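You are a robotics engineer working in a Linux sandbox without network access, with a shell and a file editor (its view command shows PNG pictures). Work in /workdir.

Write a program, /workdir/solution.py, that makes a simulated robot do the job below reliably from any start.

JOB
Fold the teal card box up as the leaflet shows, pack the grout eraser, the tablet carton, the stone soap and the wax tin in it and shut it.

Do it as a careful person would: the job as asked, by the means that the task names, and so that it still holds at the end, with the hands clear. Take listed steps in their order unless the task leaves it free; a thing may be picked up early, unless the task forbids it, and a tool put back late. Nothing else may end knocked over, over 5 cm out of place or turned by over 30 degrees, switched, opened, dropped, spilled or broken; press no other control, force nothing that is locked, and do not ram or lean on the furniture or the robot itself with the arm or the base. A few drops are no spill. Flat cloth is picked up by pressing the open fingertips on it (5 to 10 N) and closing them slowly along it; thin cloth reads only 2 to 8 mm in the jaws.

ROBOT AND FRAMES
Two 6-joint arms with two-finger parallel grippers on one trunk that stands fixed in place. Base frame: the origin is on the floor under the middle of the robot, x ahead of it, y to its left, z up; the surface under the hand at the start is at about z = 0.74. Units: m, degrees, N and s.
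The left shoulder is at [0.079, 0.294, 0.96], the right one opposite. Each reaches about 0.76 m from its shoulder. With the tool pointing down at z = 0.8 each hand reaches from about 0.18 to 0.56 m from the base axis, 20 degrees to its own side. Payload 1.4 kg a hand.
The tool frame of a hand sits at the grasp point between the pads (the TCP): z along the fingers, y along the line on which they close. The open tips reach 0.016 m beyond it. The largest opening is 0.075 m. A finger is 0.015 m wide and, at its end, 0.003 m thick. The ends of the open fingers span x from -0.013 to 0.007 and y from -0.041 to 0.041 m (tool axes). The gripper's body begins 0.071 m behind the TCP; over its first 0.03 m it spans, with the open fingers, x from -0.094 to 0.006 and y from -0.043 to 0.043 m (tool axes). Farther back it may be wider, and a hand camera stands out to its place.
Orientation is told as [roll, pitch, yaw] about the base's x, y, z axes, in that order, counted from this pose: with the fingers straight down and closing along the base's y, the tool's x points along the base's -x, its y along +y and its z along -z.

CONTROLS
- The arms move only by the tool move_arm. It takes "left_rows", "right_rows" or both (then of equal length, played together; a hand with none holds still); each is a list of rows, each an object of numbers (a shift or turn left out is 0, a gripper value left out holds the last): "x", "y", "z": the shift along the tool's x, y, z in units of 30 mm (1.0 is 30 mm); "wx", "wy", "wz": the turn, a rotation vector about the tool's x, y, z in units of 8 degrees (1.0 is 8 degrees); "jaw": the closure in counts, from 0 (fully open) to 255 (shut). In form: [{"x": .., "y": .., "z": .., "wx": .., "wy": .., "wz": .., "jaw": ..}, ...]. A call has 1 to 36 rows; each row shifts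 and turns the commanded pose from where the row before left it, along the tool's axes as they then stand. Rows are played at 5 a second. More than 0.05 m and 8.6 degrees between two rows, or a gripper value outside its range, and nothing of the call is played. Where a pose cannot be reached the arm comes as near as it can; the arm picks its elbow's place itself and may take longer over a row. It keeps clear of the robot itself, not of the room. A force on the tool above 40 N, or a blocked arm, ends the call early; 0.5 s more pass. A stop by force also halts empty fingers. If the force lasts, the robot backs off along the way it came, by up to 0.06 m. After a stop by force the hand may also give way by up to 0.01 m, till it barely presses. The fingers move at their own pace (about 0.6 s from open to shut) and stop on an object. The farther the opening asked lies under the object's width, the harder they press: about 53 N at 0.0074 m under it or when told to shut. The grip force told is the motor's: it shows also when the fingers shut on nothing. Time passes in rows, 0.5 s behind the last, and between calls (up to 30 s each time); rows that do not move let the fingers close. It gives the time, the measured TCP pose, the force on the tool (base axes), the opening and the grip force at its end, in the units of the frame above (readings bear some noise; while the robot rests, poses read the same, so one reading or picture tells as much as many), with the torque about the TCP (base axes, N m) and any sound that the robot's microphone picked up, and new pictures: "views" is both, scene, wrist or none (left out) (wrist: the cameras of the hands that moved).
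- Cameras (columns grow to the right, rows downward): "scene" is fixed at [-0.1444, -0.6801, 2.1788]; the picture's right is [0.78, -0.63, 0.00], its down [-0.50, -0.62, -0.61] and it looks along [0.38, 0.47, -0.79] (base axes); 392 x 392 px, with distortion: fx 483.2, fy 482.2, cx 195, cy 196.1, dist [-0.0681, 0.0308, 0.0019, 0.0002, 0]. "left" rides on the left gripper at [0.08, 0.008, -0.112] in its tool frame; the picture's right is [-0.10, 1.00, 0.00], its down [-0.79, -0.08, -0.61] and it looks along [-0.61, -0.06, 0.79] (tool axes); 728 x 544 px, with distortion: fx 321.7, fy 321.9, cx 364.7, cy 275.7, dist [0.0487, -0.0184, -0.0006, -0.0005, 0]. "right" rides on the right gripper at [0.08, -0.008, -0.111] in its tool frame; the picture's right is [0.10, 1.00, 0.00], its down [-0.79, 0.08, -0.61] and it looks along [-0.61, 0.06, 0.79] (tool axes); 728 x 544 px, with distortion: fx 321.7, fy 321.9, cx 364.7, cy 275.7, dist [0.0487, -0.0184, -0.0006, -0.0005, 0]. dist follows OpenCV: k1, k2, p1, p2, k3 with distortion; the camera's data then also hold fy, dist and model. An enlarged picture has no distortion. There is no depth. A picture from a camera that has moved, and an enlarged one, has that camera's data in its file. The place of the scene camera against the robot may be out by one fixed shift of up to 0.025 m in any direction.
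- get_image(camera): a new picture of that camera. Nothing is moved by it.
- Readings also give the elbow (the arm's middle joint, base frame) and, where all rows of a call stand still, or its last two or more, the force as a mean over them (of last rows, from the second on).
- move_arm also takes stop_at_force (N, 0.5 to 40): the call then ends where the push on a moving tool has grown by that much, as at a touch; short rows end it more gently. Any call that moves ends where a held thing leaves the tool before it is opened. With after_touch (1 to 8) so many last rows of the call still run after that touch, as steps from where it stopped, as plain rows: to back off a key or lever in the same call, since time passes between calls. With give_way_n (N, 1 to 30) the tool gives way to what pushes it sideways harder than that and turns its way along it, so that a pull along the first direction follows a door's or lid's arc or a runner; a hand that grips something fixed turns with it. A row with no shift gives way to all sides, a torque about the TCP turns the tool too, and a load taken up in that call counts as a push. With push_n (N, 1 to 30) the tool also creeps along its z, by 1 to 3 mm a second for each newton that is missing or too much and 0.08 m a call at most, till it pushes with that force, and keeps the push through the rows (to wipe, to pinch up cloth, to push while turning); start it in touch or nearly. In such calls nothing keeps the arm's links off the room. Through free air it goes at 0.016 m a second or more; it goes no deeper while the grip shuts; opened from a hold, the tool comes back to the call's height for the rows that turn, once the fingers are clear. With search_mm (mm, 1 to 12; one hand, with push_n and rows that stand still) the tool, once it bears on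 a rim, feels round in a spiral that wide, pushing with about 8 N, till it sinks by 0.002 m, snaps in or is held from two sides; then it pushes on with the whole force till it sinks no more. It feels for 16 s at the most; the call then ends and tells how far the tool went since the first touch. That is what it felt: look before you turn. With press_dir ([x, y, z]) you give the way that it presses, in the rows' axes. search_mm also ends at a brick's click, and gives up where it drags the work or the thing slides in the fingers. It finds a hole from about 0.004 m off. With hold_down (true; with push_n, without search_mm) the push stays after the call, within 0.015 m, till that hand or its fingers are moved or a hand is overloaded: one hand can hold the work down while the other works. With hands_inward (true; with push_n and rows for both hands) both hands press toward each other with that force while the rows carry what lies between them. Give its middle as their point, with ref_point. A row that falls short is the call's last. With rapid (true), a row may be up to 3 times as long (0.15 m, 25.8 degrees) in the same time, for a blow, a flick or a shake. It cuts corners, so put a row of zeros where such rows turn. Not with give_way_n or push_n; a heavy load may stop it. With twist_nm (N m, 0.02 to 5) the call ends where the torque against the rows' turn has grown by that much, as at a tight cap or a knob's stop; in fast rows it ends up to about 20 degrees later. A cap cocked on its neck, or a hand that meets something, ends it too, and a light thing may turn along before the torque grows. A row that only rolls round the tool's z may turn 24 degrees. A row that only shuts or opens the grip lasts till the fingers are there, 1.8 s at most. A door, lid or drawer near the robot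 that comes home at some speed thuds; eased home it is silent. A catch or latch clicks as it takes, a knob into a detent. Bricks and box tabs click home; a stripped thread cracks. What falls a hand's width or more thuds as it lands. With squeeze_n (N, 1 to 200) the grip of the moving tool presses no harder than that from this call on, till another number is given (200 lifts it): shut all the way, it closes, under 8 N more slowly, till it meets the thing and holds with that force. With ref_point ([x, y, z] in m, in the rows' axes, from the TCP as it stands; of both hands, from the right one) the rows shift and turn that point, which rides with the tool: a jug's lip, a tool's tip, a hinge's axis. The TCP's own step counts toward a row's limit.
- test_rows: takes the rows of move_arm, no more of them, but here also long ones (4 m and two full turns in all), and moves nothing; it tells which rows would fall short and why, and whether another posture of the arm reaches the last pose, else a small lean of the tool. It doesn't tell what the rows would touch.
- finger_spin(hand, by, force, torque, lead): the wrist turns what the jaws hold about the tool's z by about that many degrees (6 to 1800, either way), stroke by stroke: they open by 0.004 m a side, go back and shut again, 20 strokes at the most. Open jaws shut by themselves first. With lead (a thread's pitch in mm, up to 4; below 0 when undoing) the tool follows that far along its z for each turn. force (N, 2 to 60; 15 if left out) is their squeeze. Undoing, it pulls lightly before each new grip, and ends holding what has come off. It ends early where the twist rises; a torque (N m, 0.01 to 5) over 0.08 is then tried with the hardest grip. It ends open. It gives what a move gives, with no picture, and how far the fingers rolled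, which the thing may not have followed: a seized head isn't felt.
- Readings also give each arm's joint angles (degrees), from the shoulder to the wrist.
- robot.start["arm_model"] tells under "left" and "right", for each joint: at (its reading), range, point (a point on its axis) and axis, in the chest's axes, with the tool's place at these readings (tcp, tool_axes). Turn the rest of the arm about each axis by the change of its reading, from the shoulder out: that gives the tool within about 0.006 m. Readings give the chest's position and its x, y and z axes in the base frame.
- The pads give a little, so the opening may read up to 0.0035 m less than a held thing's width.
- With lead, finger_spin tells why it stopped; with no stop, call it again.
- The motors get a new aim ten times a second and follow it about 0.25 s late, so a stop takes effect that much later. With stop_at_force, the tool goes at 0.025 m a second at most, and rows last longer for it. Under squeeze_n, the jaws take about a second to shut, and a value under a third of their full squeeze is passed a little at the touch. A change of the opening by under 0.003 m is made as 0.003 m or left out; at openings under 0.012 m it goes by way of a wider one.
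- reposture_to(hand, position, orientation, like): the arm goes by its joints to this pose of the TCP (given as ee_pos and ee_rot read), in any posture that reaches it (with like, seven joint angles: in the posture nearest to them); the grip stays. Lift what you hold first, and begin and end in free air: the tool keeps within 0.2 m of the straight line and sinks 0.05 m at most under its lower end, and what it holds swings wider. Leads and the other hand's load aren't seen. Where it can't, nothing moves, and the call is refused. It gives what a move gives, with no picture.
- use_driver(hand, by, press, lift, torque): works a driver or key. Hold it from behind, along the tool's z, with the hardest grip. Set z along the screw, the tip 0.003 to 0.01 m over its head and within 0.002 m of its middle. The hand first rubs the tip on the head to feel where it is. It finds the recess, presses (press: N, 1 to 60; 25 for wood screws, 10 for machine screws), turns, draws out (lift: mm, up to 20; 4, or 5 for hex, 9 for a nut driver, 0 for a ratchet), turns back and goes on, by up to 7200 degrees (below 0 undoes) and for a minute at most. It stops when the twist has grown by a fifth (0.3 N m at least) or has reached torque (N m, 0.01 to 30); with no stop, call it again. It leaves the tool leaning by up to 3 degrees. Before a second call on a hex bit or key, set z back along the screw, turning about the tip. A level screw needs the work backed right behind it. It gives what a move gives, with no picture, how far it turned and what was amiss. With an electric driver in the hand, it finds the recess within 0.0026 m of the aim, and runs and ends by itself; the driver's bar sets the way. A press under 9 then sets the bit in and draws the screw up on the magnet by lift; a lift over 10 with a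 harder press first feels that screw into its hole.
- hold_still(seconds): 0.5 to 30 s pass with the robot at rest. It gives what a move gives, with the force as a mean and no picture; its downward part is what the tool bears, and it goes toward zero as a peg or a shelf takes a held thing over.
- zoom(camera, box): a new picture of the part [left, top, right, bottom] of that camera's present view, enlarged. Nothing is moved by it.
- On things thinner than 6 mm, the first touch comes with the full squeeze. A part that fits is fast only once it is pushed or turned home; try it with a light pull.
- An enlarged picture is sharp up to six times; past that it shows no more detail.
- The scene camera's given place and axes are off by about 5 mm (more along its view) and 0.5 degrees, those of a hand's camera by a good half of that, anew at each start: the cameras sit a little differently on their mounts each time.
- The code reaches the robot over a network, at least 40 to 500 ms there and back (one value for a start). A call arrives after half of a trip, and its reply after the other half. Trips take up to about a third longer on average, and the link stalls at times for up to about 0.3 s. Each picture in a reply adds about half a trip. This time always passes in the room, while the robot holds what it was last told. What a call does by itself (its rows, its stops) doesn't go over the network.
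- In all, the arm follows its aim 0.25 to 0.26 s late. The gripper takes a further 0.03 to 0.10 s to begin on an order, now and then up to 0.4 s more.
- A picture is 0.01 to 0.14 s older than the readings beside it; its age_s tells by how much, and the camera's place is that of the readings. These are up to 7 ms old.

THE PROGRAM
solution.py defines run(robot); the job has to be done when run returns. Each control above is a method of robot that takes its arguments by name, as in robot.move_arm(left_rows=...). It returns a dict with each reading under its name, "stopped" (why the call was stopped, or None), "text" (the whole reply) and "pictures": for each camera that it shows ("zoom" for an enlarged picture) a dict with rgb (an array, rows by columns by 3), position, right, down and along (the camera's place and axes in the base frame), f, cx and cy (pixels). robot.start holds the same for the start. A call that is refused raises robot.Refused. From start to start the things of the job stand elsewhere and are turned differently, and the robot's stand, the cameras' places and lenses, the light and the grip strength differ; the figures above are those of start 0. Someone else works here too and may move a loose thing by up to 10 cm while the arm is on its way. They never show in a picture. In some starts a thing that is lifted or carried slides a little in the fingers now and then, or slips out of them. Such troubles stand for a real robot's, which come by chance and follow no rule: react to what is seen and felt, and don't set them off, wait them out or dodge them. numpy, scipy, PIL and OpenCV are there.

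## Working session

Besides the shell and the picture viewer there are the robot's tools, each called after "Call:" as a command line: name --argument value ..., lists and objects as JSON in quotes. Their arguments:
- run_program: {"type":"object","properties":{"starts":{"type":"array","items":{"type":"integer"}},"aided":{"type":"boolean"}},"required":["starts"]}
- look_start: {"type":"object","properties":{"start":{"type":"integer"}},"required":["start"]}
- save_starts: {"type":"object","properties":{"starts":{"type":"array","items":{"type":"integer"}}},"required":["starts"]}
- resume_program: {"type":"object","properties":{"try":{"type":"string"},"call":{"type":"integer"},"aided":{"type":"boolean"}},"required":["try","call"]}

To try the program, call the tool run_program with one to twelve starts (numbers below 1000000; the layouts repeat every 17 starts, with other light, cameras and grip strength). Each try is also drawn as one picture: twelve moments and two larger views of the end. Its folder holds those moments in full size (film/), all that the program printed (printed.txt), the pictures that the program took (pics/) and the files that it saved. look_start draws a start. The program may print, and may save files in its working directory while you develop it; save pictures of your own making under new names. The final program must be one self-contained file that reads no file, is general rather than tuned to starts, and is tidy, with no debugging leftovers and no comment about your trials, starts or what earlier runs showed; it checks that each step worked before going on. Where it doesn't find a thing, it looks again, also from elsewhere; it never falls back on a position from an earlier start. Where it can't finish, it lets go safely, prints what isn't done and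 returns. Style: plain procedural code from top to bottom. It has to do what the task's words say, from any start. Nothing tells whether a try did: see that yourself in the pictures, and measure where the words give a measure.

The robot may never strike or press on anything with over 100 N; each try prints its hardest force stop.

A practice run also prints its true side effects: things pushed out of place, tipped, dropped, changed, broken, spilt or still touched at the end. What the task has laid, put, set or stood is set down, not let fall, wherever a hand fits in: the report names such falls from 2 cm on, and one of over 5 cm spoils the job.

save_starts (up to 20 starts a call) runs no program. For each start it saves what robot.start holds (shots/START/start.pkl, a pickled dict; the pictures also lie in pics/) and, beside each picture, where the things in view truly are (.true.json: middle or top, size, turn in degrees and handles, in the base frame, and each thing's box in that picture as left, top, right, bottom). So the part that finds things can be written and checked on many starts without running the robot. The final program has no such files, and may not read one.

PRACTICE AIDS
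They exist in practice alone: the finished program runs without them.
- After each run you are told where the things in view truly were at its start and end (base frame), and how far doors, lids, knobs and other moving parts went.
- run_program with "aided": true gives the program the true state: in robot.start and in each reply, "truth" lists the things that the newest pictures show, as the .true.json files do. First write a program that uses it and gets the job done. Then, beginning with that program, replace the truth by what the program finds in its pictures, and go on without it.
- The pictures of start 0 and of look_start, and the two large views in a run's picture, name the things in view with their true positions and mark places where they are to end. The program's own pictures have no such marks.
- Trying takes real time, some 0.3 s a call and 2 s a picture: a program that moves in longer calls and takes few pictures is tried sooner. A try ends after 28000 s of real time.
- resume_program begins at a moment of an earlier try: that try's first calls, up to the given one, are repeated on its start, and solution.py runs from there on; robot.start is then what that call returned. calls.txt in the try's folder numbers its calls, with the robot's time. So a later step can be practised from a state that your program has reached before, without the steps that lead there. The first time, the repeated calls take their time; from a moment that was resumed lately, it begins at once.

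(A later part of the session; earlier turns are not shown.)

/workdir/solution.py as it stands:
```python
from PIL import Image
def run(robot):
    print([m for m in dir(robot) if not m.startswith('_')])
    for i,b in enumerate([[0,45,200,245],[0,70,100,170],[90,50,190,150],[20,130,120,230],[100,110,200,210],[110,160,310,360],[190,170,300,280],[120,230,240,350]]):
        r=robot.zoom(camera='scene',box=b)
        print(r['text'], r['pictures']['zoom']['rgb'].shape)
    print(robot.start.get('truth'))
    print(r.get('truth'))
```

Call:
run_program --starts '[7]' --aided true

```text
start 7: the program ran to its end; ended at 3 s after 8 calls; force stops 0; side effects: none; picture: runs/003_start7/film.png
truly, at the start (base frame, m): teal card box middle [0.403, 0.191, 0.741], turned -11.0 degrees; grout eraser middle [0.405, -0.084, 0.753], turned 36.0 degrees; teal card box inside top [0.403, 0.192, 0.743], turned -11.0 degrees; tablet carton middle [0.528, -0.084, 0.753], turned 36.0 degrees; stone soap middle [0.486, -0.026, 0.753], turned 36.0 degrees; wax tin middle [0.447, -0.142, 0.753], turned -54.0 degrees; teal card box left front ear middle [0.279, 0.121, 0.741], turned to -0.0 degrees (shut 90.0, open 0.0); teal card box front wall middle [0.386, 0.103, 0.741], turned to -0.0 degrees (shut 90.0, open 0.0); teal card box wall top middle [0.381, 0.078, 0.741], turned to -0.0 degrees (shut 90.0, open 0.0); teal card box left side middle [0.296, 0.211, 0.741], turned to 0.0 degrees (shut 90.0, open 0.0); teal card box inner wall middle [0.377, 0.053, 0.741], turned to 0.0 degrees (shut 90.0, open 0.0); teal card box left back ear middle [0.313, 0.298, 0.741], turned to 0.0 degrees (shut 90.0, open 0.0); teal card box right front ear middle [0.493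, 0.08, 0.741], turned to -0.0 degrees (shut 90.0, open 0.0); teal card box back wall middle [0.42, 0.278, 0.741], turned to -0.0 degrees (shut 90.0, open 0.0); teal card box right side middle [0.51, 0.17, 0.741], turned to 0.0 degrees (shut 90.0, open 0.0); teal card box right back ear middle [0.527, 0.257, 0.741], turned to 0.0 degrees (shut 90.0, open 0.0)
truly, at the end (base frame, m): teal card box middle [0.403, 0.191, 0.741], turned -11.0 degrees; grout eraser middle [0.405, -0.084, 0.753], turned 36.0 degrees; teal card box inside top [0.403, 0.192, 0.743], turned -11.0 degrees; tablet carton middle [0.528, -0.084, 0.753], turned 36.0 degrees; stone soap middle [0.486, -0.026, 0.753], turned 36.0 degrees; wax tin middle [0.447, -0.142, 0.753], turned -54.0 degrees; teal card box left front ear middle [0.279, 0.121, 0.741], turned to -0.0 degrees (shut 90.0, open 0.0); teal card box front wall middle [0.386, 0.103, 0.741], turned to -0.0 degrees (shut 90.0, open 0.0); teal card box wall top middle [0.381, 0.078, 0.741], turned to -0.0 degrees (shut 90.0, open 0.0); teal card box left side middle [0.296, 0.211, 0.741], turned to 0.0 degrees (shut 90.0, open 0.0); teal card box inner wall middle [0.377, 0.053, 0.741], turned to 0.0 degrees (shut 90.0, open 0.0); teal card box left back ear middle [0.313, 0.298, 0.741], turned to 0.0 degrees (shut 90.0, open 0.0); teal card box right front ear middle [0.493, 0.08, 0.741], turned to -0.0 degrees (shut 90.0, open 0.0); teal card box back wall middle [0.42, 0.278, 0.741], turned to -0.0 degrees (shut 90.0, open 0.0); teal card box right side middle [0.51, 0.17, 0.741], turned to 0.0 degrees (shut 90.0, open 0.0); teal card box right back ear middle [0.527, 0.257, 0.741], turned to 0.0 degrees (shut 90.0, open 0.0)
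truly, parts that move: teal card box left front ear turns from 90 (shut) to 0 (open) degrees: -0 at the start, -0 to -0 on the way, -0 at the end; teal card box front wall turns from 90 (shut) to 0 (open) degrees: -0 at the start, -0 to -0 on the way, -0 at the end; teal card box wall top turns from 90 (shut) to 0 (open) degrees: -0 at the start, -0 to -0 on the way, -0 at the end; teal card box left side turns from 90 (shut) to 0 (open) degrees: 0 at the start, 0 to 0 on the way, 0 at the end; teal card box inner wall turns from 90 (shut) to 0 (open) degrees: 0 at the start, 0 to 0 on the way, 0 at the end; teal card box left back ear turns from 90 (shut) to 0 (open) degrees: 0 at the start, 0 to 0 on the way, 0 at the end; teal card box right front ear turns from 90 (shut) to 0 (open) degrees: -0 at the start, -0 to -0 on the way, -0 at the end; teal card box back wall turns from 90 (shut) to 0 (open) degrees: -0 at the start, -0 to -0 on the way, -0 at the end
11.0}, {'name': 'tablet carton', 'centre': [0.528, -0.084, 0.753], 'size': [0.066, 0.042, 0.019], 'yaw': 36.0, 'tilt': 0, 'foot_top_z': [0.744, 0.763]}, {'name': 'stone soap', 'centre': [0.486, -0.026, 0.753], 'size': [0.062, 0.038, 0.018], 'yaw': 36.0, 'tilt': 0, 'foot_top_z': [0.744, 0.762]}, {'name': 'wax tin', 'centre': [0.447, -0.142, 0.753], 'size': [0.044, 0.044, 0.019], 'yaw': -54.0, 'tilt': 0, 'foot_top_z': [0.744, 0.763]}, {'name': 'teal card box left front ear', 'centre': [0.279, 0.121, 0.741], 'handles': [[0.284, 0.098, 0.741]], 'moves': 'turns', 'axis': [-0.98, 0.19, 0.0], 'pivot': [0.283, 0.149, 0.741], 'now': -0.0, 'shut_open': [90.0, 0.0]}, {'name': 'teal card box front wall', 'centre': [0.386, 0.103, 0.741], 'moves': 'turns', 'axis': [-0.98, 0.19, 0.0], 'pivot': [0.391, 0.125, 0.741], 'now': -0.0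, 'shut_open': [90.0, 0.0]}, {'name': 'teal card box wall top', 'centre': [0.381, 0.078, 0.741], 'moves': 'turns', 'axis': [-0.98, 0.19, 0.0], 'pivot': [0.382, 0.081, 0.741], 'now': -0.0, 'shut_open': [90.0, 0.0]}, {'name': 'teal card box left side', 'centre': [0.296, 0.211, 0.741], 'moves': 'turns', 'axis': [0.19, 0.98, 0.0], 'pivot': [0.318, 0.207, 0.741], 'now': 0.0, 'shut_open': [90.0, 0.0]}, {'name': 'teal card box inner wall', 'centre': [0.377, 0.053, 0.741], 'handles': [[0.374, 0.039, 0.741]], 'moves': 'turns', 'axis': [-0.98, 0.19, 0.0], 'pivot': [0.381, 0.074, 0.741], 'now': 0.0, 'shut_open': [90.0, 0.0]}, {'name': 'teal card box left back ear', 'centre': [0.313, 0.298, 0.741], 'handles': [[0.325, 0.315, 0.741]], 'moves': 'turns', 'axis': [0.98, -0.19, 0.0], 'pivot': [0.307, 0.273, 0.741], 'now': 0.0, 'shut_open': [90.0, 0.0]}, {'name': 'teal card box right front ear', 'centre': [0.493, 0.08, 0.741], 'handles': [[0.484, 0.059, 0.741]], 'moves': 'turns', 'axis': [-0.98, 0.19, 0.0], 'pivot': [0.499, 0.108, 0.741], 'now': -0.0, 'shut_open': [90.0, 0.0]}, {'name': 'teal card box back wall', 'centre': [0.42, 0.278, 0.741], 'moves': 'turns', 'axis': [0.98, -0.19, 0.0], 'pivot': [0.416, 0.256, 0.741], 'now': -0.0, 'shut_open': [90.0, 0.0]}, {'name': 'teal card box right side', 'centre': [0.51, 0.17, 0.741], 'moves': 'turns', 'axis': [-0.19, -0.98, 0.0], 'pivot': [0.488, 0.174, 0.741], 'now': 0.0, 'shut_open': [90.0, 0.0]}, {'name': 'teal card box right back ear', 'centre': [0.527, 0.257, 0.741], 'handles': [[0.526, 0.277, 0.741]], 'moves': 'turns', 'axis': [0.98, -0.19, 0.0], 'pivot': [0.523, 0.232, 0.741], 'now': 0.0, 'shut_open': [90.0, 0.0]}]
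```

```bash
cd /workdir && ls runs/003_start7 runs/003_start7/pics; head -c 1500 runs/003_start7/printed.txt; cat runs/003_start7/calls.txt; cat runs/003_start7/pics/001*.json
```

```text
runs/003_start7:
calls.txt
film
film.png
pics
printed.txt
solution.py

runs/003_start7/pics:
000_left.json
000_left.png
000_right.json
000_right.png
000_scene.json
000_scene.png
001_zoom.json
001_zoom.png
002_zoom.json
002_zoom.png
003_zoom.json
003_zoom.png
004_zoom.json
004_zoom.png
005_zoom.json
005_zoom.png
006_zoom.json
006_zoom.png
007_zoom.json
007_zoom.png
008_zoom.json
008_zoom.png
['Refused', 'start']
1.91 times; it has an f, cx and cy of its own (392, 392, 3)
3.77 times; it has an f, cx and cy of its own (392, 392, 3)
3.82 times; it has an f, cx and cy of its own (392, 392, 3)
3.82 times; it has an f, cx and cy of its own (392, 392, 3)
3.88 times; it has an f, cx and cy of its own (392, 392, 3)
1.93 times; it has an f, cx and cy of its own (392, 392, 3)
3.53 times; it has an f, cx and cy of its own (392, 392, 3)
3.22 times; it has an f, cx and cy of its own (392, 392, 3)
[{'name': 'teal card box', 'centre': [0.403, 0.191, 0.741], 'size': [0.173, 0.133, 0.003], 'yaw': -11.0, 'tilt': 0, 'foot_top_z': [0.74, 0.743]}, {'name': 'grout eraser', 'centre': [0.405, -0.084, 0.753], 'size': [0.058, 0.03, 0.019], 'yaw': 36.0, 'tilt': 0, 'foot_top_z': [0.744, 0.763]}, {'name': 'teal card box inside', 'top': [0.403, 0.192, 0.743], 'size': [0.146, 0.096], 'yaw': -11.0}, {'name': 'tablet carton', 'centre': [0.528, -0.084, 0.753], 'size': [0.066, 0.042, 0.019], 'yaw': 36.0, 'tilt': 0, 'foot_top_z': [0.744, 0.763]}, {'name': 'stone soap', 'centre': [0.486, -0.026, 0.753], 'size': [0.062, 0.038, 0.018], 'yaw': 36.0, 'tilt': 0, 'foot_top_z': [0.744, 0.762]}, {'name': 'wax tin', 'centre': [0.447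, -0.142, 0.753], 'size': [0.044, 0.044, 0.019], 'yaw': -54.0, 'tilt': 0, 'foot_top_z': [0.744, 0.763]}, {'name': 'teal card box left front ear', 'centre': [0.279, 0.121, 0.741], 'handles': [[0.284, 0.098, 0.741]], 'moves': 'turns', 'axis': [-0.98, 0.19, 0.0], 'pivot': [0.283, 0.141 0.2 s zoom
2 0.6 s zoom
3 0.9 s zoom
4 1.3 s zoom
5 1.7 s zoom
6 2.1 s zoom
7 2.5 s zoom
8 2.8 s zoom
{"position": [0.2088, 0.576, 1.6153], "right": [-0.7836, -0.6212, 0.0], "down": [-0.5289, 0.6672, -0.5245], "along": [0.3259, -0.4111, -0.8514], "f": 741.8, "cx": 382.3, "cy": 297.2, "age_s": 0.105}
```

```bash
cd /workdir && cat > dev/m.py <<'E'
import sys, numpy as np
from PIL import Image
# usage: m.py out cols scale files...
out,cols,sc=sys.argv[1],int(sys.argv[2]),float(sys.argv[3])
ims=[Image.open(f).convert('RGB') for f in sys.argv[4:]]
ims=[i.resize((int(i.width*sc),int(i.height*sc)),Image.LANCZOS) for i in ims]
w=max(i.width for i in ims);h=max(i.height for i in ims)
rows=(len(ims)+cols-1)//cols
M=Image.new('RGB',(w*cols,h*rows))
for k,i in enumerate(ims): M.paste(i,((k%cols)*w,(k//cols)*h))
M.save(out)
E
python3 dev/m.py dev/o.png 2 2 runs/003_start7/pics/00[2345]_zoom.png;python3 dev/m.py dev/o2.png 2 2 runs/003_start7/pics/00[1678]_zoom.png
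```

```text
(no output)
```

View /workdir/dev/o.png

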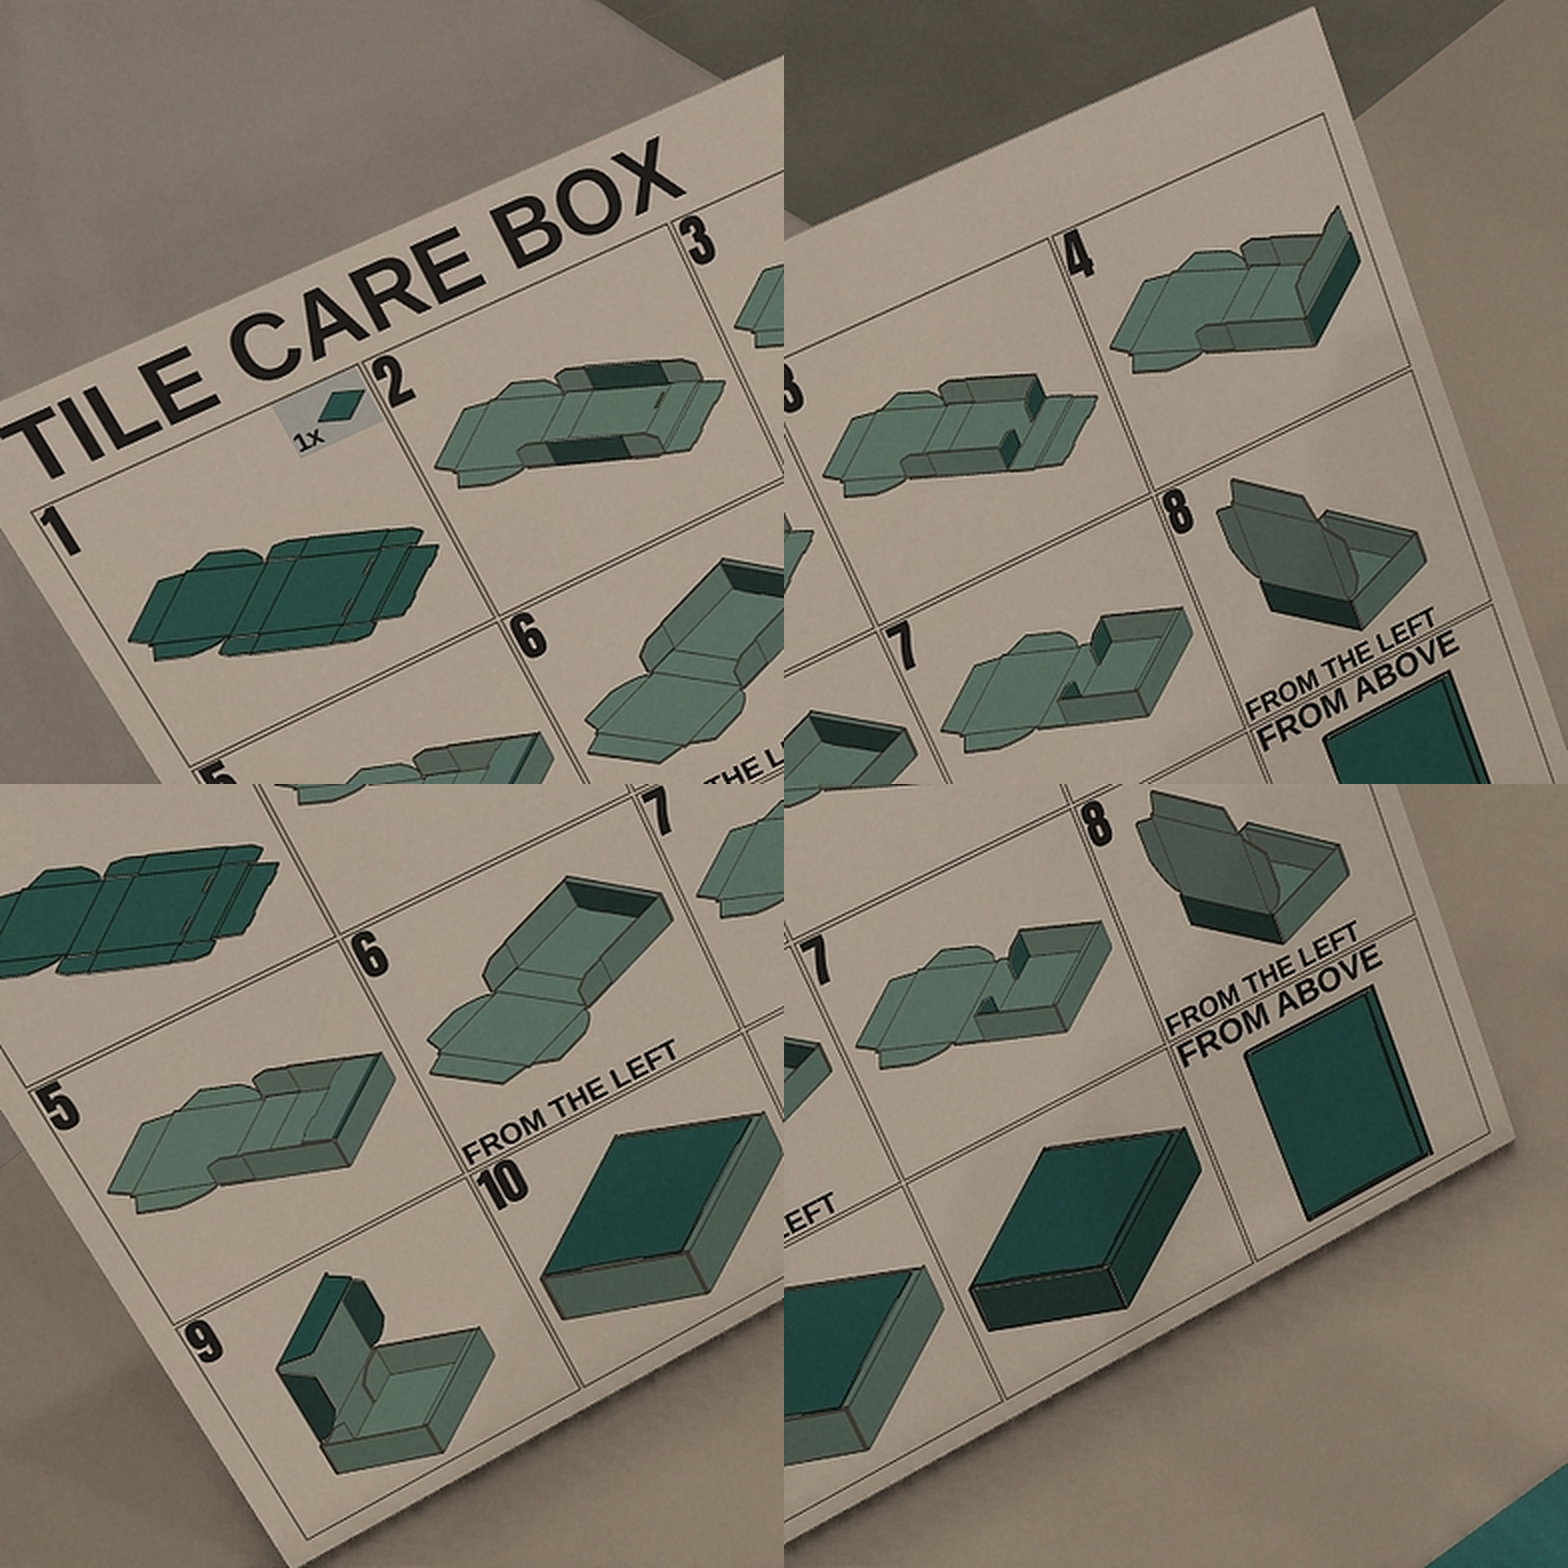

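View /workdir/dev/o2.png

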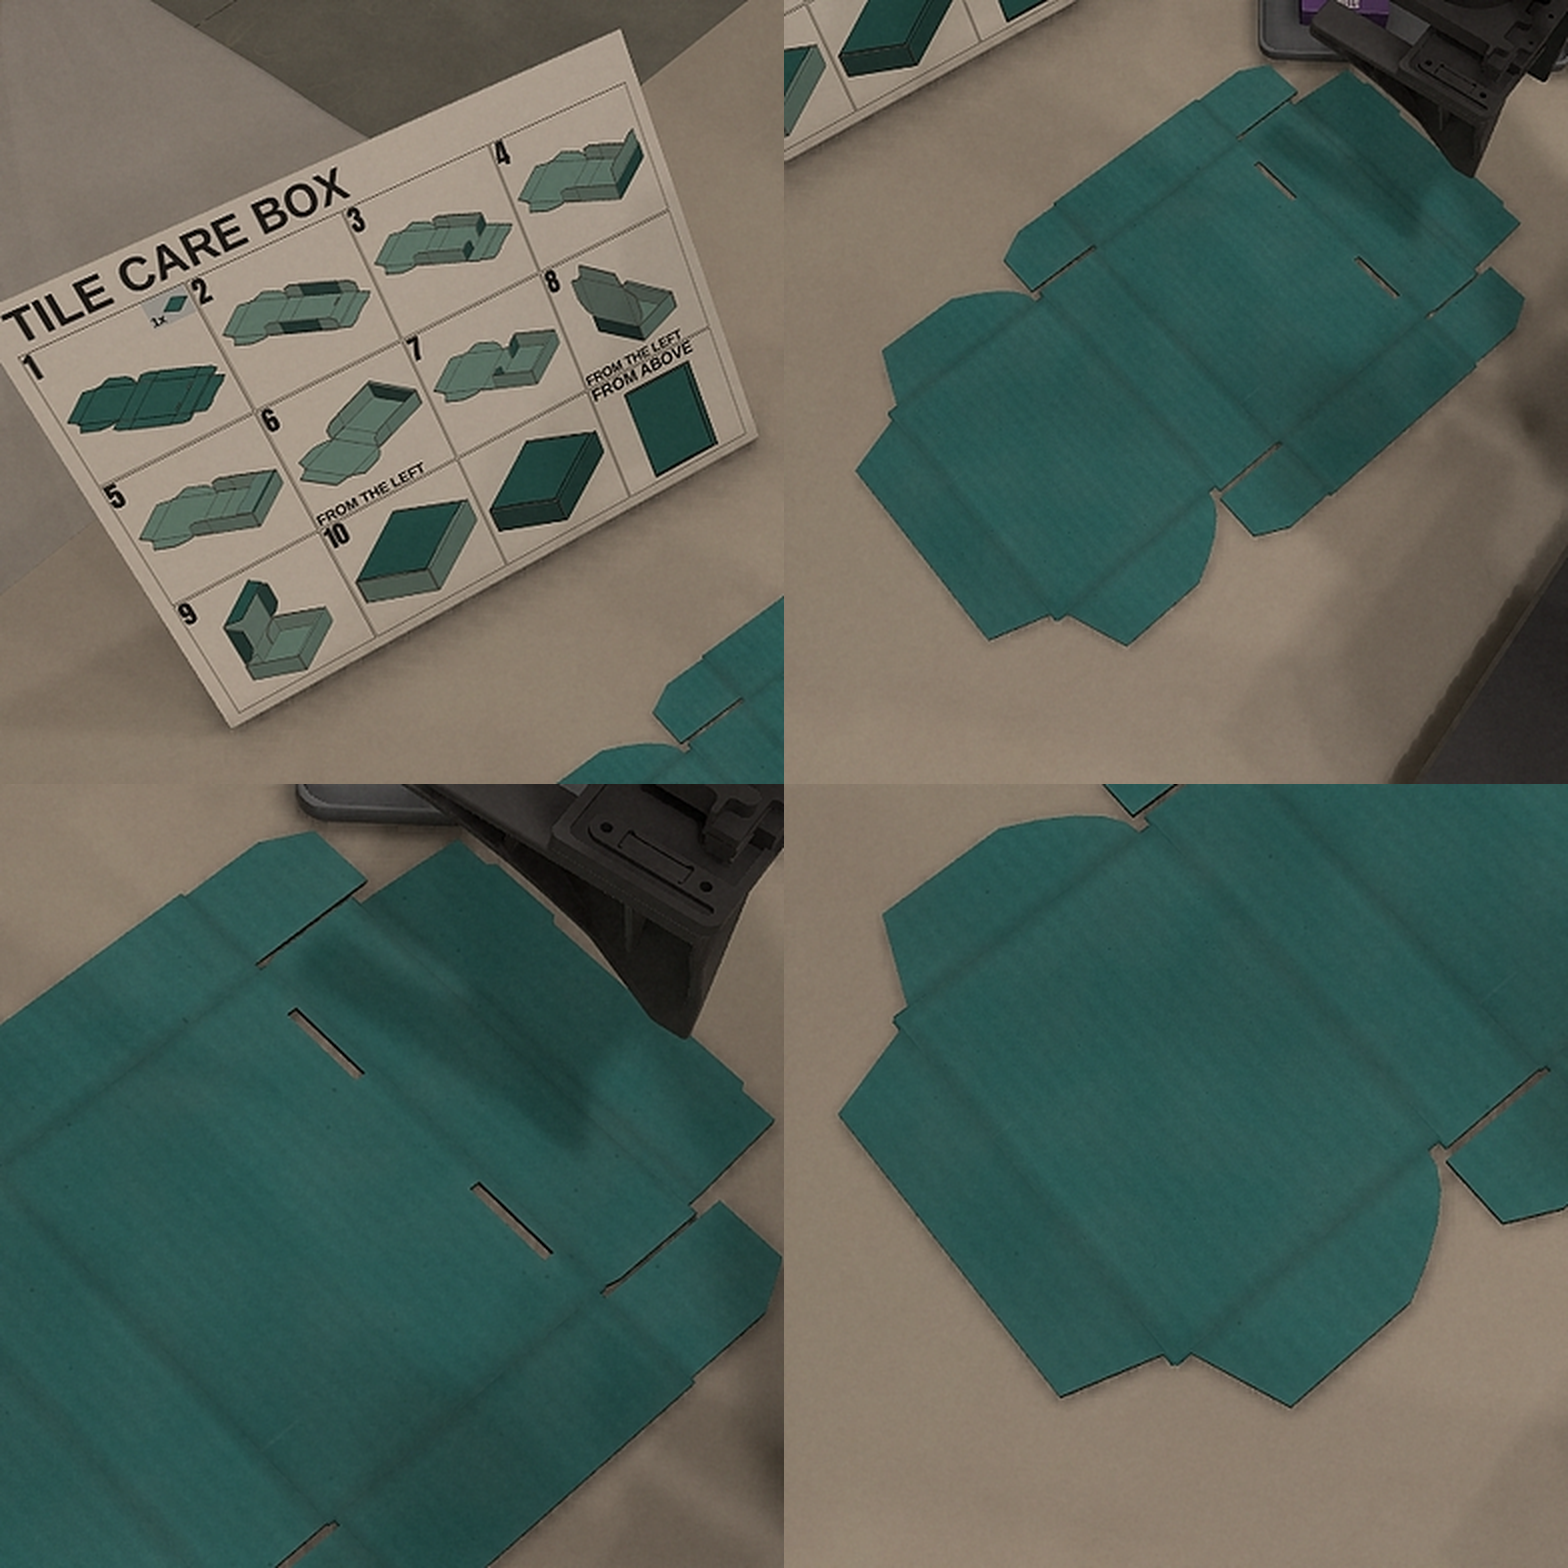

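```bash
cd /workdir && python3 -c "
import pkgutil
print(sorted(m.name for m in pkgutil.iter_modules() if 'site-packages' in getattr(m.module_finder,'path','')))
import cv2,scipy,numpy; print(cv2.__version__,scipy.__version__,numpy.__version__)"; which gcc g++ cc clang; cat > dev/geo.py <<'E'
import json, numpy as np, collections
A=collections.defaultdict(list)
for s in range(17):
    T={}
    for c in ['scene','left','right']:
        for t in json.load(open(f'shots/{s}/pics/000_{c}.true.json'))['things']:
            T[t['name']]=t
    b=T['teal card box']; y=np.radians(b['yaw']); R=np.array([[np.cos(y),np.sin(y),0],[-np.sin(y),np.cos(y),0],[0,0,1]])
    for n,t in T.items():
        if 'pivot' in t:
            A[n].append(np.r_[R@(np.array(t['centre'])-b['centre']),R@(np.array(t['pivot'])-b['centre']),R@t['axis'], R@(np.array(t.get('handles',[t['centre']])[0])-b['centre']),t['shut_open']])
np.set_printoptions(precision=1,suppress=True,linewidth=200)
for n,v in A.items():
    m=np.mean(v,0); print(n[14:],len(v),m[:2]*1000,m[3:5]*1000,m[6:9],m[9:11]*1000,m[12:])
E
python3 dev/geo.py
```

```text
['OpenGL', 'PIL', 'absl', 'etils', 'fsspec', 'glfw', 'importlib_resources', 'mujoco', 'numpy', 'scipy', 'typing_extensions', 'zipp']
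4.12.0 1.16.1 2.3.5
front wall 16 [  0.1 -89.2] [  0.1 -66.6] [-1. -0.  0.] [  0.1 -89.2] [90.  0.]
wall top 16 [  -0.1 -115.1] [  -0.1 -111.6] [-1. -0.  0.] [  -0.1 -115.1] [90.  0.]
right front ear 15 [109.1 -91.8] [109.6 -63.2] [-1. -0.  0.] [ 104.7 -114. ] [90.  0.]
right side 14 [109.   0.] [86.3  0. ] [ 0. -1.  0.] [109.   0.] [90.  0.]
inner wall 16 [  -0.1 -140.7] [   0.1 -118.4] [-1. -0.  0.] [  -0.  -154.7] [90.  0.]
back wall 17 [-0.2 89.3] [-0.  66.5] [1. 0. 0.] [-0.2 89.3] [90.  0.]
left front ear 17 [-109.   -91.9] [-109.8  -63.3] [-1. -0.  0.] [ -99.7 -114. ] [90.  0.]
left side 16 [-109.    0.] [-86.7  -0.1] [-0.  1.  0.] [-109.    0.] [90.  0.]
right back ear 9 [108.8  88.7] [109.6  63.4] [1. 0. 0.] [104.5 107.9] [90.  0.]
right lid wing 2 [ 97.6 176.3] [ 80.6 173.7] [ 0. -1.  0.] [109.8 186.5] [90.  0.]
left back ear 11 [-109.1   88.3] [-109.9   62.8] [1. 0. 0.] [-100.   107.5] [90.  0.]
left lid wing 3 [-99.1 176.1] [-82.2 173.5] [-0.  1.  0.] [-111.2  186.1] [90.  0.]
lid 2 [ -0.5 173.6] [ -0.3 111.9] [1. 0. 0.] [ -0.5 173.6] [90.  0.]
lid flap 1 [ -1.6 252.3] [ -0.8 234.2] [1. 0. 0.] [ -1.2 263.6] [90.  0.]which: no gcc in (/usr/local/sbin:/usr/local/bin:/usr/sbin:/usr/bin:/sbin:/bin)
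which: no g++ in (/usr/local/sbin:/usr/local/bin:/usr/sbin:/usr/bin:/sbin:/bin)
which: no cc in (/usr/local/sbin:/usr/local/bin:/usr/sbin:/usr/bin:/sbin:/bin)
which: no clang in (/usr/local/sbin:/usr/local/bin:/usr/sbin:/usr/bin:/sbin:/bin)
```

```bash
cd /workdir && cat > dev/rect.py <<'E'
import json, numpy as np, cv2
from PIL import Image
def load(p):
    c=json.load(open(p+'.json')); c={k:(np.array(v) if isinstance(v,list) else v) for k,v in c.items()}
    c['rgb']=np.array(Image.open(p+'.png').convert('RGB')); return c
def proj(c,P):
    d=P-c['position']; z=d@c['along']; x=d@c['right']/z; y=d@c['down']/z
    if 'dist' in c:
        k1,k2,p1,p2,k3=c['dist']; r=x*x+y*y; s=1+k1*r+k2*r*r
        x,y=x*s+2*p1*x*y+p2*(r+2*x*x),y*s+p1*(r+2*y*y)+2*p2*x*y
    return np.stack([c['f']*x+c['cx'],c.get('fy',c['f'])*y+c['cy']],-1)
if __name__=='__main__':
    yaw=np.radians(-11); C=np.array([0.403,0.191,0.743])
    S=3
    u,v=np.meshgrid(np.arange(-160*S,160*S)/S/1000,np.arange(300*S,-190*S,-1)/S/1000)
    P=C+u[...,None]*[np.cos(yaw),np.sin(yaw),0]+v[...,None]*[-np.sin(yaw),np.cos(yaw),0]
    out=None
    for n in ['006','007','008']:
        c=load(f'runs/003_start7/pics/{n}_zoom'); q=proj(c,P).astype(np.float32)
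        im=cv2.remap(c['rgb'],q[...,0],q[...,1],cv2.INTER_CUBIC)
        ok=(q>2).all(-1)&(q<389).all(-1)
        out=im if out is None else np.where(ok[...,None],im,out)
    out=np.clip(out*1.6,0,255).astype(np.uint8)
    for x in range(-160,160,20): cv2.line(out,((x+160)*S,0),((x+160)*S,out.shape[0]),(255,255,0),1) if x%100==0 else None
    for y in range(-180,300,20): cv2.line(out,(0,(300-y)*S),(out.shape[1],(300-y)*S),(255,255,0),1) if y%100==0 else None
    Image.fromarray(out).save('dev/o.png')
E
python3 dev/rect.py
```

```text
(no output)
```

View /workdir/dev/o.png

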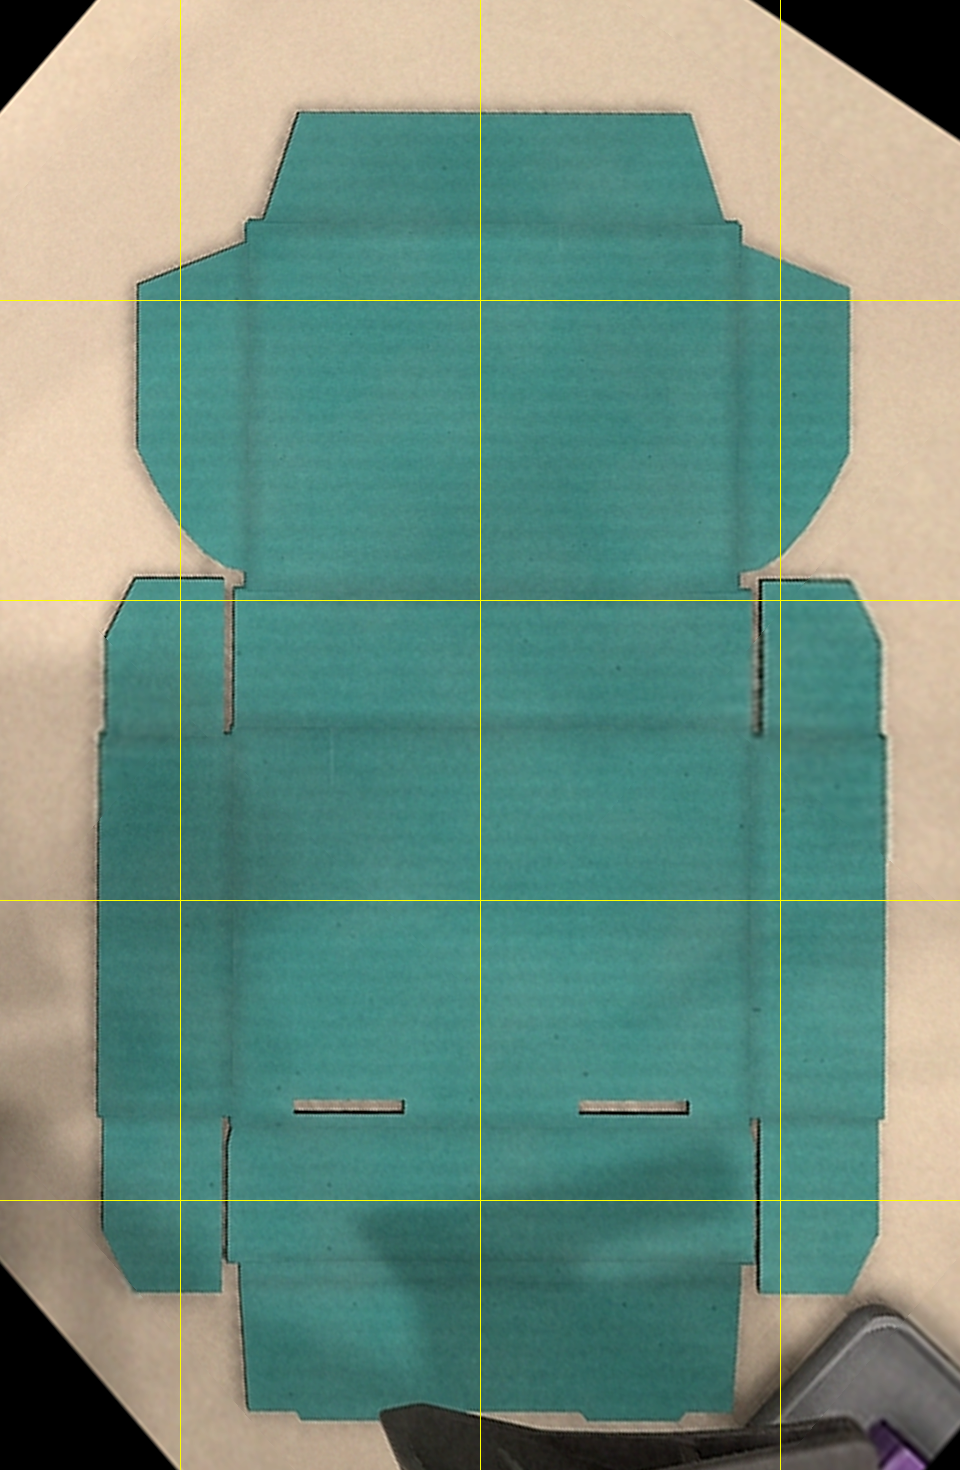

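```bash
cd /workdir && cat > dev/lib0.py <<'E'
import numpy as np, cv2, pickle, time
from scipy.spatial.transform import Rotation as Rot
np.set_printoptions(precision=4,suppress=True,linewidth=200)
FLIP=np.diag([-1.,1,-1])
def rpy(r,p,y): return Rot.from_euler('xyz',[r,p,y],degrees=True).as_matrix()@FLIP
def to_rpy(R): return Rot.from_matrix(R@FLIP).as_euler('xyz',degrees=True)
def rv(v): return Rot.from_rotvec(np.radians(v)).as_matrix()
def logr(R): return np.degrees(Rot.from_matrix(R).as_rotvec())
class S: pass
def init(robot):
    S.robot=robot; S.r=robot.start; S.cmd={}; S.log=[]
    for h in('left','right'): S.cmd[h]=meas(h)
def meas(h): return np.array(S.r[h+'_ee_pos']),rpy(*S.r[h+'_ee_rot'])
def rows_to(p0,R0,p1,R1,n):
    rows=[];w=logr(R0.T@R1)/n;R=R0
    for i in range(n):
        d=R.T@(p1-p0)/n/0.03
        rows.append(dict(x=d[0],y=d[1],z=d[2],wx=w[0]/8,wy=w[1]/8,wz=w[2]/8));R=R@rv(w)
    return [{k:float(v) for k,v in r.items()} for r in rows]
def go(h,p,R,step=0.03,jaw=None,frm=None,**kw):
    p=np.array(p,float);p0,R0=frm or S.cmd[h]
    n=int(max(1,np.ceil(np.linalg.norm(p-p0)/step),np.ceil(np.linalg.norm(logr(R0.T@R))/8)))
    rows=rows_to(p0,R0,p,R,n)
    if jaw is not None: rows[0]['jaw']=jaw
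    S.r=S.robot.move_arm(**{h+'_rows':rows},**kw); S.cmd[h]=(p,R); S.log.append(S.r)
    m=meas(h); print(h,'err mm',(m[0]-p)*1000,'rot',logr(m[1]@R.T),'F',S.r[h+'_force'],S.r['stopped'],'t',S.r['t'])
    return S.r
E
cat > dev/e1.py <<'E'
def run(robot):
    init(robot)
    t=time.time()
    go('left',[0.35,0.2,0.95],rpy(0,0,0)); print(S.r['text']); print(S.r.keys())
    for i in range(3): go('left',[0.35,0.2,0.95],rpy(0,0,0))
    go('left',[0.45,0.2,0.85],rpy(0,0,0))
    for i in range(3): go('left',[0.45,0.2,0.85],rpy(0,0,0))
    for i in range(8): go('left',[0.45,0.2+0.001*(i+1),0.85],rpy(0,0,0))
    for i in range(8): go('left',[0.45,0.208-0.001*(i+1),0.85],rpy(0,0,0))
    for i in range(8): go('left',[0.45,0.2,0.85+0.001*(i+1)],rpy(0,0,0))
    print('real',time.time()-t)
    go('left',[0.35,0.2,0.95],rpy(0,0,0),views='wrist')
    print('real',time.time()-t)
    go('right',[0.40,-0.2,0.95],rpy(0,0,0))
    print(robot.test_rows(right_rows=[dict(y=15.)])['text'])
    # look at the right gripper with the left camera
    go('left',[0.30,0.2,0.93],rpy(-50,0,0)@rv([0,0,0]),views='wrist')
    go('right',[0.36,-0.02,0.86],rpy(0,0,0),views='both')
    robot.get_image(camera='left')
    go('right',[0.36,-0.02,0.86],rpy(0,0,0),jaw=255)
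    go('right',[0.36,-0.02,0.86],rpy(0,0,0),jaw=255,views='wrist')
    robot.get_image(camera='left')
    go('right',[0.36,-0.04,0.86],rpy(0,0,80))
    robot.get_image(camera='left')
    go('right',[0.36,-0.04,0.86],rpy(0,0,80),jaw=0)
    go('right',[0.36,-0.04,0.86],rpy(0,0,80),jaw=0)
    robot.get_image(camera='left')
    print('real',time.time()-t)
E
cat dev/lib0.py dev/e1.py > solution.py
```

```text
(no output)
```

Call:
run_program --starts '[1]'

```text
start 1: the program ran to its end; ended at 53 s after 46 calls; force stops 0; side effects: none; picture: runs/004_start1/film.png
truly, at the start (base frame, m): teal card box middle [0.42, 0.203, 0.741], turned -64.0 degrees; grout eraser middle [0.568, -0.175, 0.753], turned 175.0 degrees; teal card box inside top [0.421, 0.204, 0.743], turned -64.0 degrees; tablet carton middle [0.475, -0.095, 0.753], turned 175.0 degrees; stone soap middle [0.469, -0.167, 0.753], turned 175.0 degrees; wax tin middle [0.574, -0.104, 0.753], turned 85.0 degrees; teal card box inner wall middle [0.293, 0.143, 0.741], turned to 0.0 degrees (shut 90.0, open 0.0); teal card box wall top middle [0.316, 0.154, 0.741], turned to -0.0 degrees (shut 90.0, open 0.0); teal card box front wall middle [0.339, 0.165, 0.741], turned to -0.0 degrees (shut 90.0, open 0.0); teal card box right front ear middle [0.384, 0.065, 0.741], turned to -0.0 degrees (shut 90.0, open 0.0); teal card box left front ear middle [0.29, 0.262, 0.741], turned to -0.0 degrees (shut 90.0, open 0.0); teal card box right side middle [0.467, 0.105, 0.741], turned to 0.0 degrees (shut 90.0, open 0.0); teal card box left side middle [0.373, 0.302, 0.741], turned to 0.0 degrees (shut 90.0, open 0.0); grey goods tray middle [0.522, -0.135, 0.746], turned 85.0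 degrees; teal card box back wall middle [0.5, 0.242, 0.741], turned to -0.0 degrees (shut 90.0, open 0.0); teal card box right back ear middle [0.547, 0.143, 0.741], turned to 0.0 degrees (shut 90.0, open 0.0)
truly, at the end (base frame, m): teal card box middle [0.42, 0.203, 0.741], turned -64.0 degrees; grout eraser middle [0.568, -0.175, 0.753], turned 175.0 degrees; teal card box inside top [0.421, 0.204, 0.743], turned -64.0 degrees; tablet carton middle [0.475, -0.095, 0.753], turned 175.0 degrees; stone soap middle [0.469, -0.167, 0.753], turned 175.0 degrees; wax tin middle [0.574, -0.104, 0.753], turned 85.0 degrees; teal card box right front ear middle [0.384, 0.065, 0.741], turned to -0.0 degrees (shut 90.0, open 0.0); teal card box wall top middle [0.316, 0.154, 0.741], turned to -0.0 degrees (shut 90.0, open 0.0); teal card box front wall middle [0.339, 0.165, 0.741], turned to -0.0 degrees (shut 90.0, open 0.0); teal card box inner wall middle [0.293, 0.143, 0.741], turned to 0.0 degrees (shut 90.0, open 0.0); teal card box left front ear middle [0.29, 0.262, 0.741], turned to -0.0 degrees (shut 90.0, open 0.0); grey goods tray middle [0.522, -0.135, 0.746], turned 85.0 degrees; teal card box right side middle [0.467, 0.105, 0.741], turned to 0.0 degrees (shut 90.0, open 0.0); teal card box left side middle [0.373, 0.302, 0.741], turned to 0.0 degrees (shut 90.0, open 0.0); teal card box back wall middle [0.5, 0.242, 0.741], turned to -0.0 degrees (shut 90.0, open 0.0); teal card box left back ear middle [0.453, 0.34, 0.741], turned to 0.0 degrees (shut 90.0, open 0.0)
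truly, parts that move: teal card box inner wall turns from 90 (shut) to 0 (open) degrees: 0 at the start, 0 to 0 on the way, 0 at the end; teal card box wall top turns from 90 (shut) to 0 (open) degrees: -0 at the start, -0 to -0 on the way, -0 at the end; teal card box front wall turns from 90 (shut) to 0 (open) degrees: -0 at the start, -0 to -0 on the way, -0 at the end; teal card box right front ear turns from 90 (shut) to 0 (open) degrees: -0 at the start, -0 to -0 on the way, -0 at the end; teal card box left front ear turns from 90 (shut) to 0 (open) degrees: -0 at the start, -0 to -0 on the way, -0 at the end; teal card box right side turns from 90 (shut) to 0 (open) degrees: 0 at the start, 0 to 0 on the way, 0 at the end; teal card box left side turns from 90 (shut) to 0 (open) degrees: 0 at the start, 0 to 0 on the way, 0 at the end; teal card box back wall turns from 90 (shut) to 0 (open) degrees: -0 at the start, -0 to -0 on the way, -0 at the end
ft err mm [-1.  -1.1  2.7] rot [-0.1     0.1     0.0001] F [-0.9, 0.4, 0.5] None t 18.6
left err mm [-1.  -0.5  2.7] rot [-0.1     0.1     0.0001] F [-0.7, 0.5, 0.4] None t 19.6
left err mm [-1.   0.7  2.6] rot [-0.1     0.1     0.0001] F [-2.7, 0.1, 0.4] None t 20.6
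left err mm [-1.1  1.   2.6] rot [-0.0999  0.1001 -0.0999] F [0.6, -0.3, 0.3] None t 21.6
left err mm [-1.1  1.5  2.4] rot [-0.0998  0.1002 -0.1999] F [-0.7, 1.2, -0.4] None t 22.7
left err mm [-1.2  2.1  2.4] rot [-0.0998  0.1002 -0.1999] F [-1.3, 0.5, 0.3] None t 23.7
left err mm [-1.2  3.   2.4] rot [-0.0998  0.1002 -0.1999] F [-2.6, 1.7, -0.7] None t 24.7
left err mm [-1.4  2.3  2.8] rot [-0.0997  0.1003 -0.2999] F [-0.7, 0.6, -0.6] None t 25.7
left err mm [-1.4  2.3  1.8] rot [-0.0997  0.1003 -0.2999] F [-1.8, 0.3, 0.2] None t 26.8
left err mm [-1.2  2.2  1.1] rot [-0.1     0.0003 -0.3   ] F [-2.5, 0.6, 0.3] None t 27.8
left err mm [-0.1  2.   1.1] rot [-0.2005 -0.1995 -0.3003] F [-0.2, 0.7, -0.6] None t 28.8
left err mm [-0.3  1.9  0.2] rot [-0.2003 -0.0995 -0.3002] F [-2.7, 0.7, -1.4] None t 29.8
left err mm [-0.2  2.1 -0.3] rot [-0.2     0.0005 -0.3   ] F [-2.3, 0.4, -0.2] None t 30.8
left err mm [-0.5  2.1 -1.2] rot [-0.1     0.0003 -0.3   ] F [-2.1, 0.7, -0.2] None t 31.8
left err mm [-1.2  2.3 -2. ] rot [-0.0995  0.2003 -0.2998] F [-2.4, 0.8, 0.0] None t 32.9
left err mm [ 0.1  1.8 -1.2] rot [-0.1     0.0003 -0.3   ] F [-2.0, 0.7, -0.7] None t 33.9
real 56.78800964355469
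left err mm [ 5.2  1.1 -2.7] rot [-0.3005 -0.1992 -0.3005] F [3.8, -0.6, 0.8] None t 35.7
real 61.28150701522827
right err mm [-4.6  0.5  1.4] rot [ 0.1     0.4    -0.0003] F [-2.9, -0.2, -1.8] None t 37.7
right hand would fall short: row 1 (row 1: joint 4 at its end (1 is at the shoulder); short by 0.29 m and 0.0 degrees; no clear posture reaches the last pose from here)
left err mm [1.9 0.1 2.7] rot [ 0.7    -0.2     0.0012] F [-1.5, -1.7, 0.0] None t 40.2
right err mm [-2.8 -2.9  3.9] rot [-0.0003  0.4     0.1   ] F [-3.2, -2.6, -0.6] None t 42.6
right err mm [-2.  -1.4  3.5] rot [0.0998 0.1002 0.1999] F [-2.1, -2.5, 0.0] None t 44.8
right err mm [-2.  -1.4  3.5] rot [0.0998 0.1002 0.1999] F [-1.8, -2.1, 0.3] None t 45.9
right err mm [ 0.6 -1.7 -4. ] rot [-0.4196  0.4837 -0.8017] F [0.0, -0.5, -1.1] None t 49.6
right err mm [-0.2 -1.3 -3.7] rot [-0.402   0.5817 -0.7022] F [1.8, 1.0, -0.5] None t 51.5
right err mm [-0.2 -1.3 -3.7] rot [-0.4025  0.5813 -0.6022] F [1.5, 0.1, -1.0] None t 52.5
real 93.23947858810425
```

```bash
cd /workdir && head -42 runs/004_start1/printed.txt | cut -c1-250; ls runs/004_start1/pics runs/004_start1/film
```

```text
left err mm [-0.1 -1.2  4.9] rot [-0.3   -0.4   -0.001] F [-2.3, 0.1, 0.2] None t 1.5
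t: 1.5
left_ee_pos: [0.3499, 0.1988, 0.9549]
left_ee_rot: [-0.3, -0.4, 0.0]
left_force: [-2.3, 0.1, 0.2]
left_moment: [-0.02, 0.04, 0.05]
left_opening: 0.0749
left_gripper_force: 0.1
left_joint angles: [16.8, 16.6, 0.0, 91.2, 71.8, 89.8, 16.8]
left_elbow: [0.1511, 0.2719, 1.2131]
right_ee_pos: [0.303, -0.1406, 0.9921]
right_ee_rot: [0.6, -0.2, 0.0]
right_force: [-1.5, -0.4, 0.3]
right_moment: [0.03, 0.01, -0.03]
right_opening: 0.0749
right_gripper_force: 0.0
right_joint angles: [28.9, 11.9, 0.0, 88.6, 79.1, 89.6, 28.8]
right_elbow: [0.1253, -0.2641, 1.218]
left joints allow a turn about the tool's z of: [140.0, -100.0]
chest position: [-0.0001, -0.0001, 0.96]
chest axes: [[1.0, 0.0, 0.0], [0.0, 1.0, 0.0], [0.0, 0.0, 1.0]]
dict_keys(['stopped', 'text', 't', 'left_ee_pos', 'left_ee_rot', 'left_force', 'left_moment', 'left_opening', 'left_gripper_force', 'left_joint angles', 'left_elbow', 'right_ee_pos', 'right_ee_rot', 'right_force', 'right_moment', 'right_opening', 'ri
left err mm [-0.2 -1.1  4.9] rot [-0.3   -0.4   -0.001] F [-0.8, -1.4, 0.3] None t 2.5
left err mm [-0.2 -1.   4.8] rot [-0.3    -0.3    -0.0008] F [-0.3, 0.2, 0.9] None t 3.5
left err mm [-0.2 -1.   4.8] rot [-0.3    -0.3    -0.0008] F [-0.6, -0.8, 0.5] None t 4.6
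left err mm [-4.7 -0.6  3.1] rot [0.  0.6 0. ] F [-3.8, 0.6, 0.4] None t 6.4
left err mm [-3.7 -0.8  2.8] rot [0.  0.4 0. ] F [-2.9, -0.2, 0.4] None t 7.4
left err mm [-3.6 -0.8  2.8] rot [-0.1     0.4     0.0003] F [-3.5, 0.8, 0.5] None t 8.4
left err mm [-3.6 -0.8  2.8] rot [-0.1003  0.3999  0.1003] F [-3.6, -0.1, 0.4] None t 9.4
left err mm [-3.3 -1.2  3. ] rot [-0.1     0.4     0.0003] F [-2.2, -0.1, 0.6] None t 10.5
left err mm [-3.2 -1.8  3. ] rot [-0.1     0.4     0.0003] F [-2.2, 0.3, 0.6] None t 11.5
left err mm [-2.9 -1.6  3. ] rot [-0.1     0.3     0.0003] F [-1.6, 0.3, -0.8] None t 12.5
left err mm [-2.3 -1.4  2.9] rot [-0.1     0.3     0.0003] F [-2.6, 0.1, -0.6] None t 13.5
left err mm [-1.9 -2.   2.8] rot [-0.1     0.2     0.0002] F [-1.1, -0.7, 0.9] None t 14.5
left err mm [-1.4 -1.7  2.8] rot [-0.1     0.2     0.0002] F [-0.5, -0.4, 0.0] None t 15.6
left err mm [-0.9 -1.7  2.8] rot [-0.1     0.1     0.0001] F [-0.9, 0.3, -0.4] None t 16.6
left err mm [-0.9 -2.   2.7] rot [-0.1     0.1     0.0001] F [0.4, 0.0, 0.5] None t 17.6
left err mm [-1.  -1.1  2.7] rot [-0.1     0.1     0.0001] F [-0.9, 0.4, 0.5] None t 18.6
left err mm [-1.  -0.5  2.7] rot [-0.1     0.1     0.0001] F [-0.7, 0.5, 0.4] None t 19.6
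left err mm [-1.   0.7  2.6] rot [-0.1     0.1     0.0001] F [-2.7, 0.1, 0.4] None t 20.6
left err mm [-1.1  1.   2.6] rot [-0.0999  0.1001 -0.0999] F [0.6, -0.3, 0.3] None t 21.6
left err mm [-1.1  1.5  2.4] rot [-0.0998  0.1002 -0.1999] F [-0.7, 1.2, -0.4] None t 22.7
runs/004_start1/film:
00_0s.png
01_6s.png
02_11s.png
03_17s.png
04_22s.png
05_27s.png
06_27s.png
07_32s.png
08_38s.png
09_43s.png
10_50s.png
11_53s.png

runs/004_start1/pics:
000_left.json
000_left.png
000_right.json
000_right.png
000_scene.json
000_scene.png
039_left.json
039_left.png
043_left.json
043_left.png
044_right.json
044_right.png
044_scene.json
044_scene.png
045_left.json
045_left.png
047_right.json
047_right.png
048_left.json
048_left.png
051_left.json
051_left.png
054_left.json
054_left.png
```

```bash
cd /workdir && P=runs/004_start1/pics; python3 dev/m.py dev/o.png 3 0.9 $P/039_left.png $P/045_left.png $P/047_right.png $P/048_left.png $P/051_left.png $P/054_left.png
```

```text
(no output)
```

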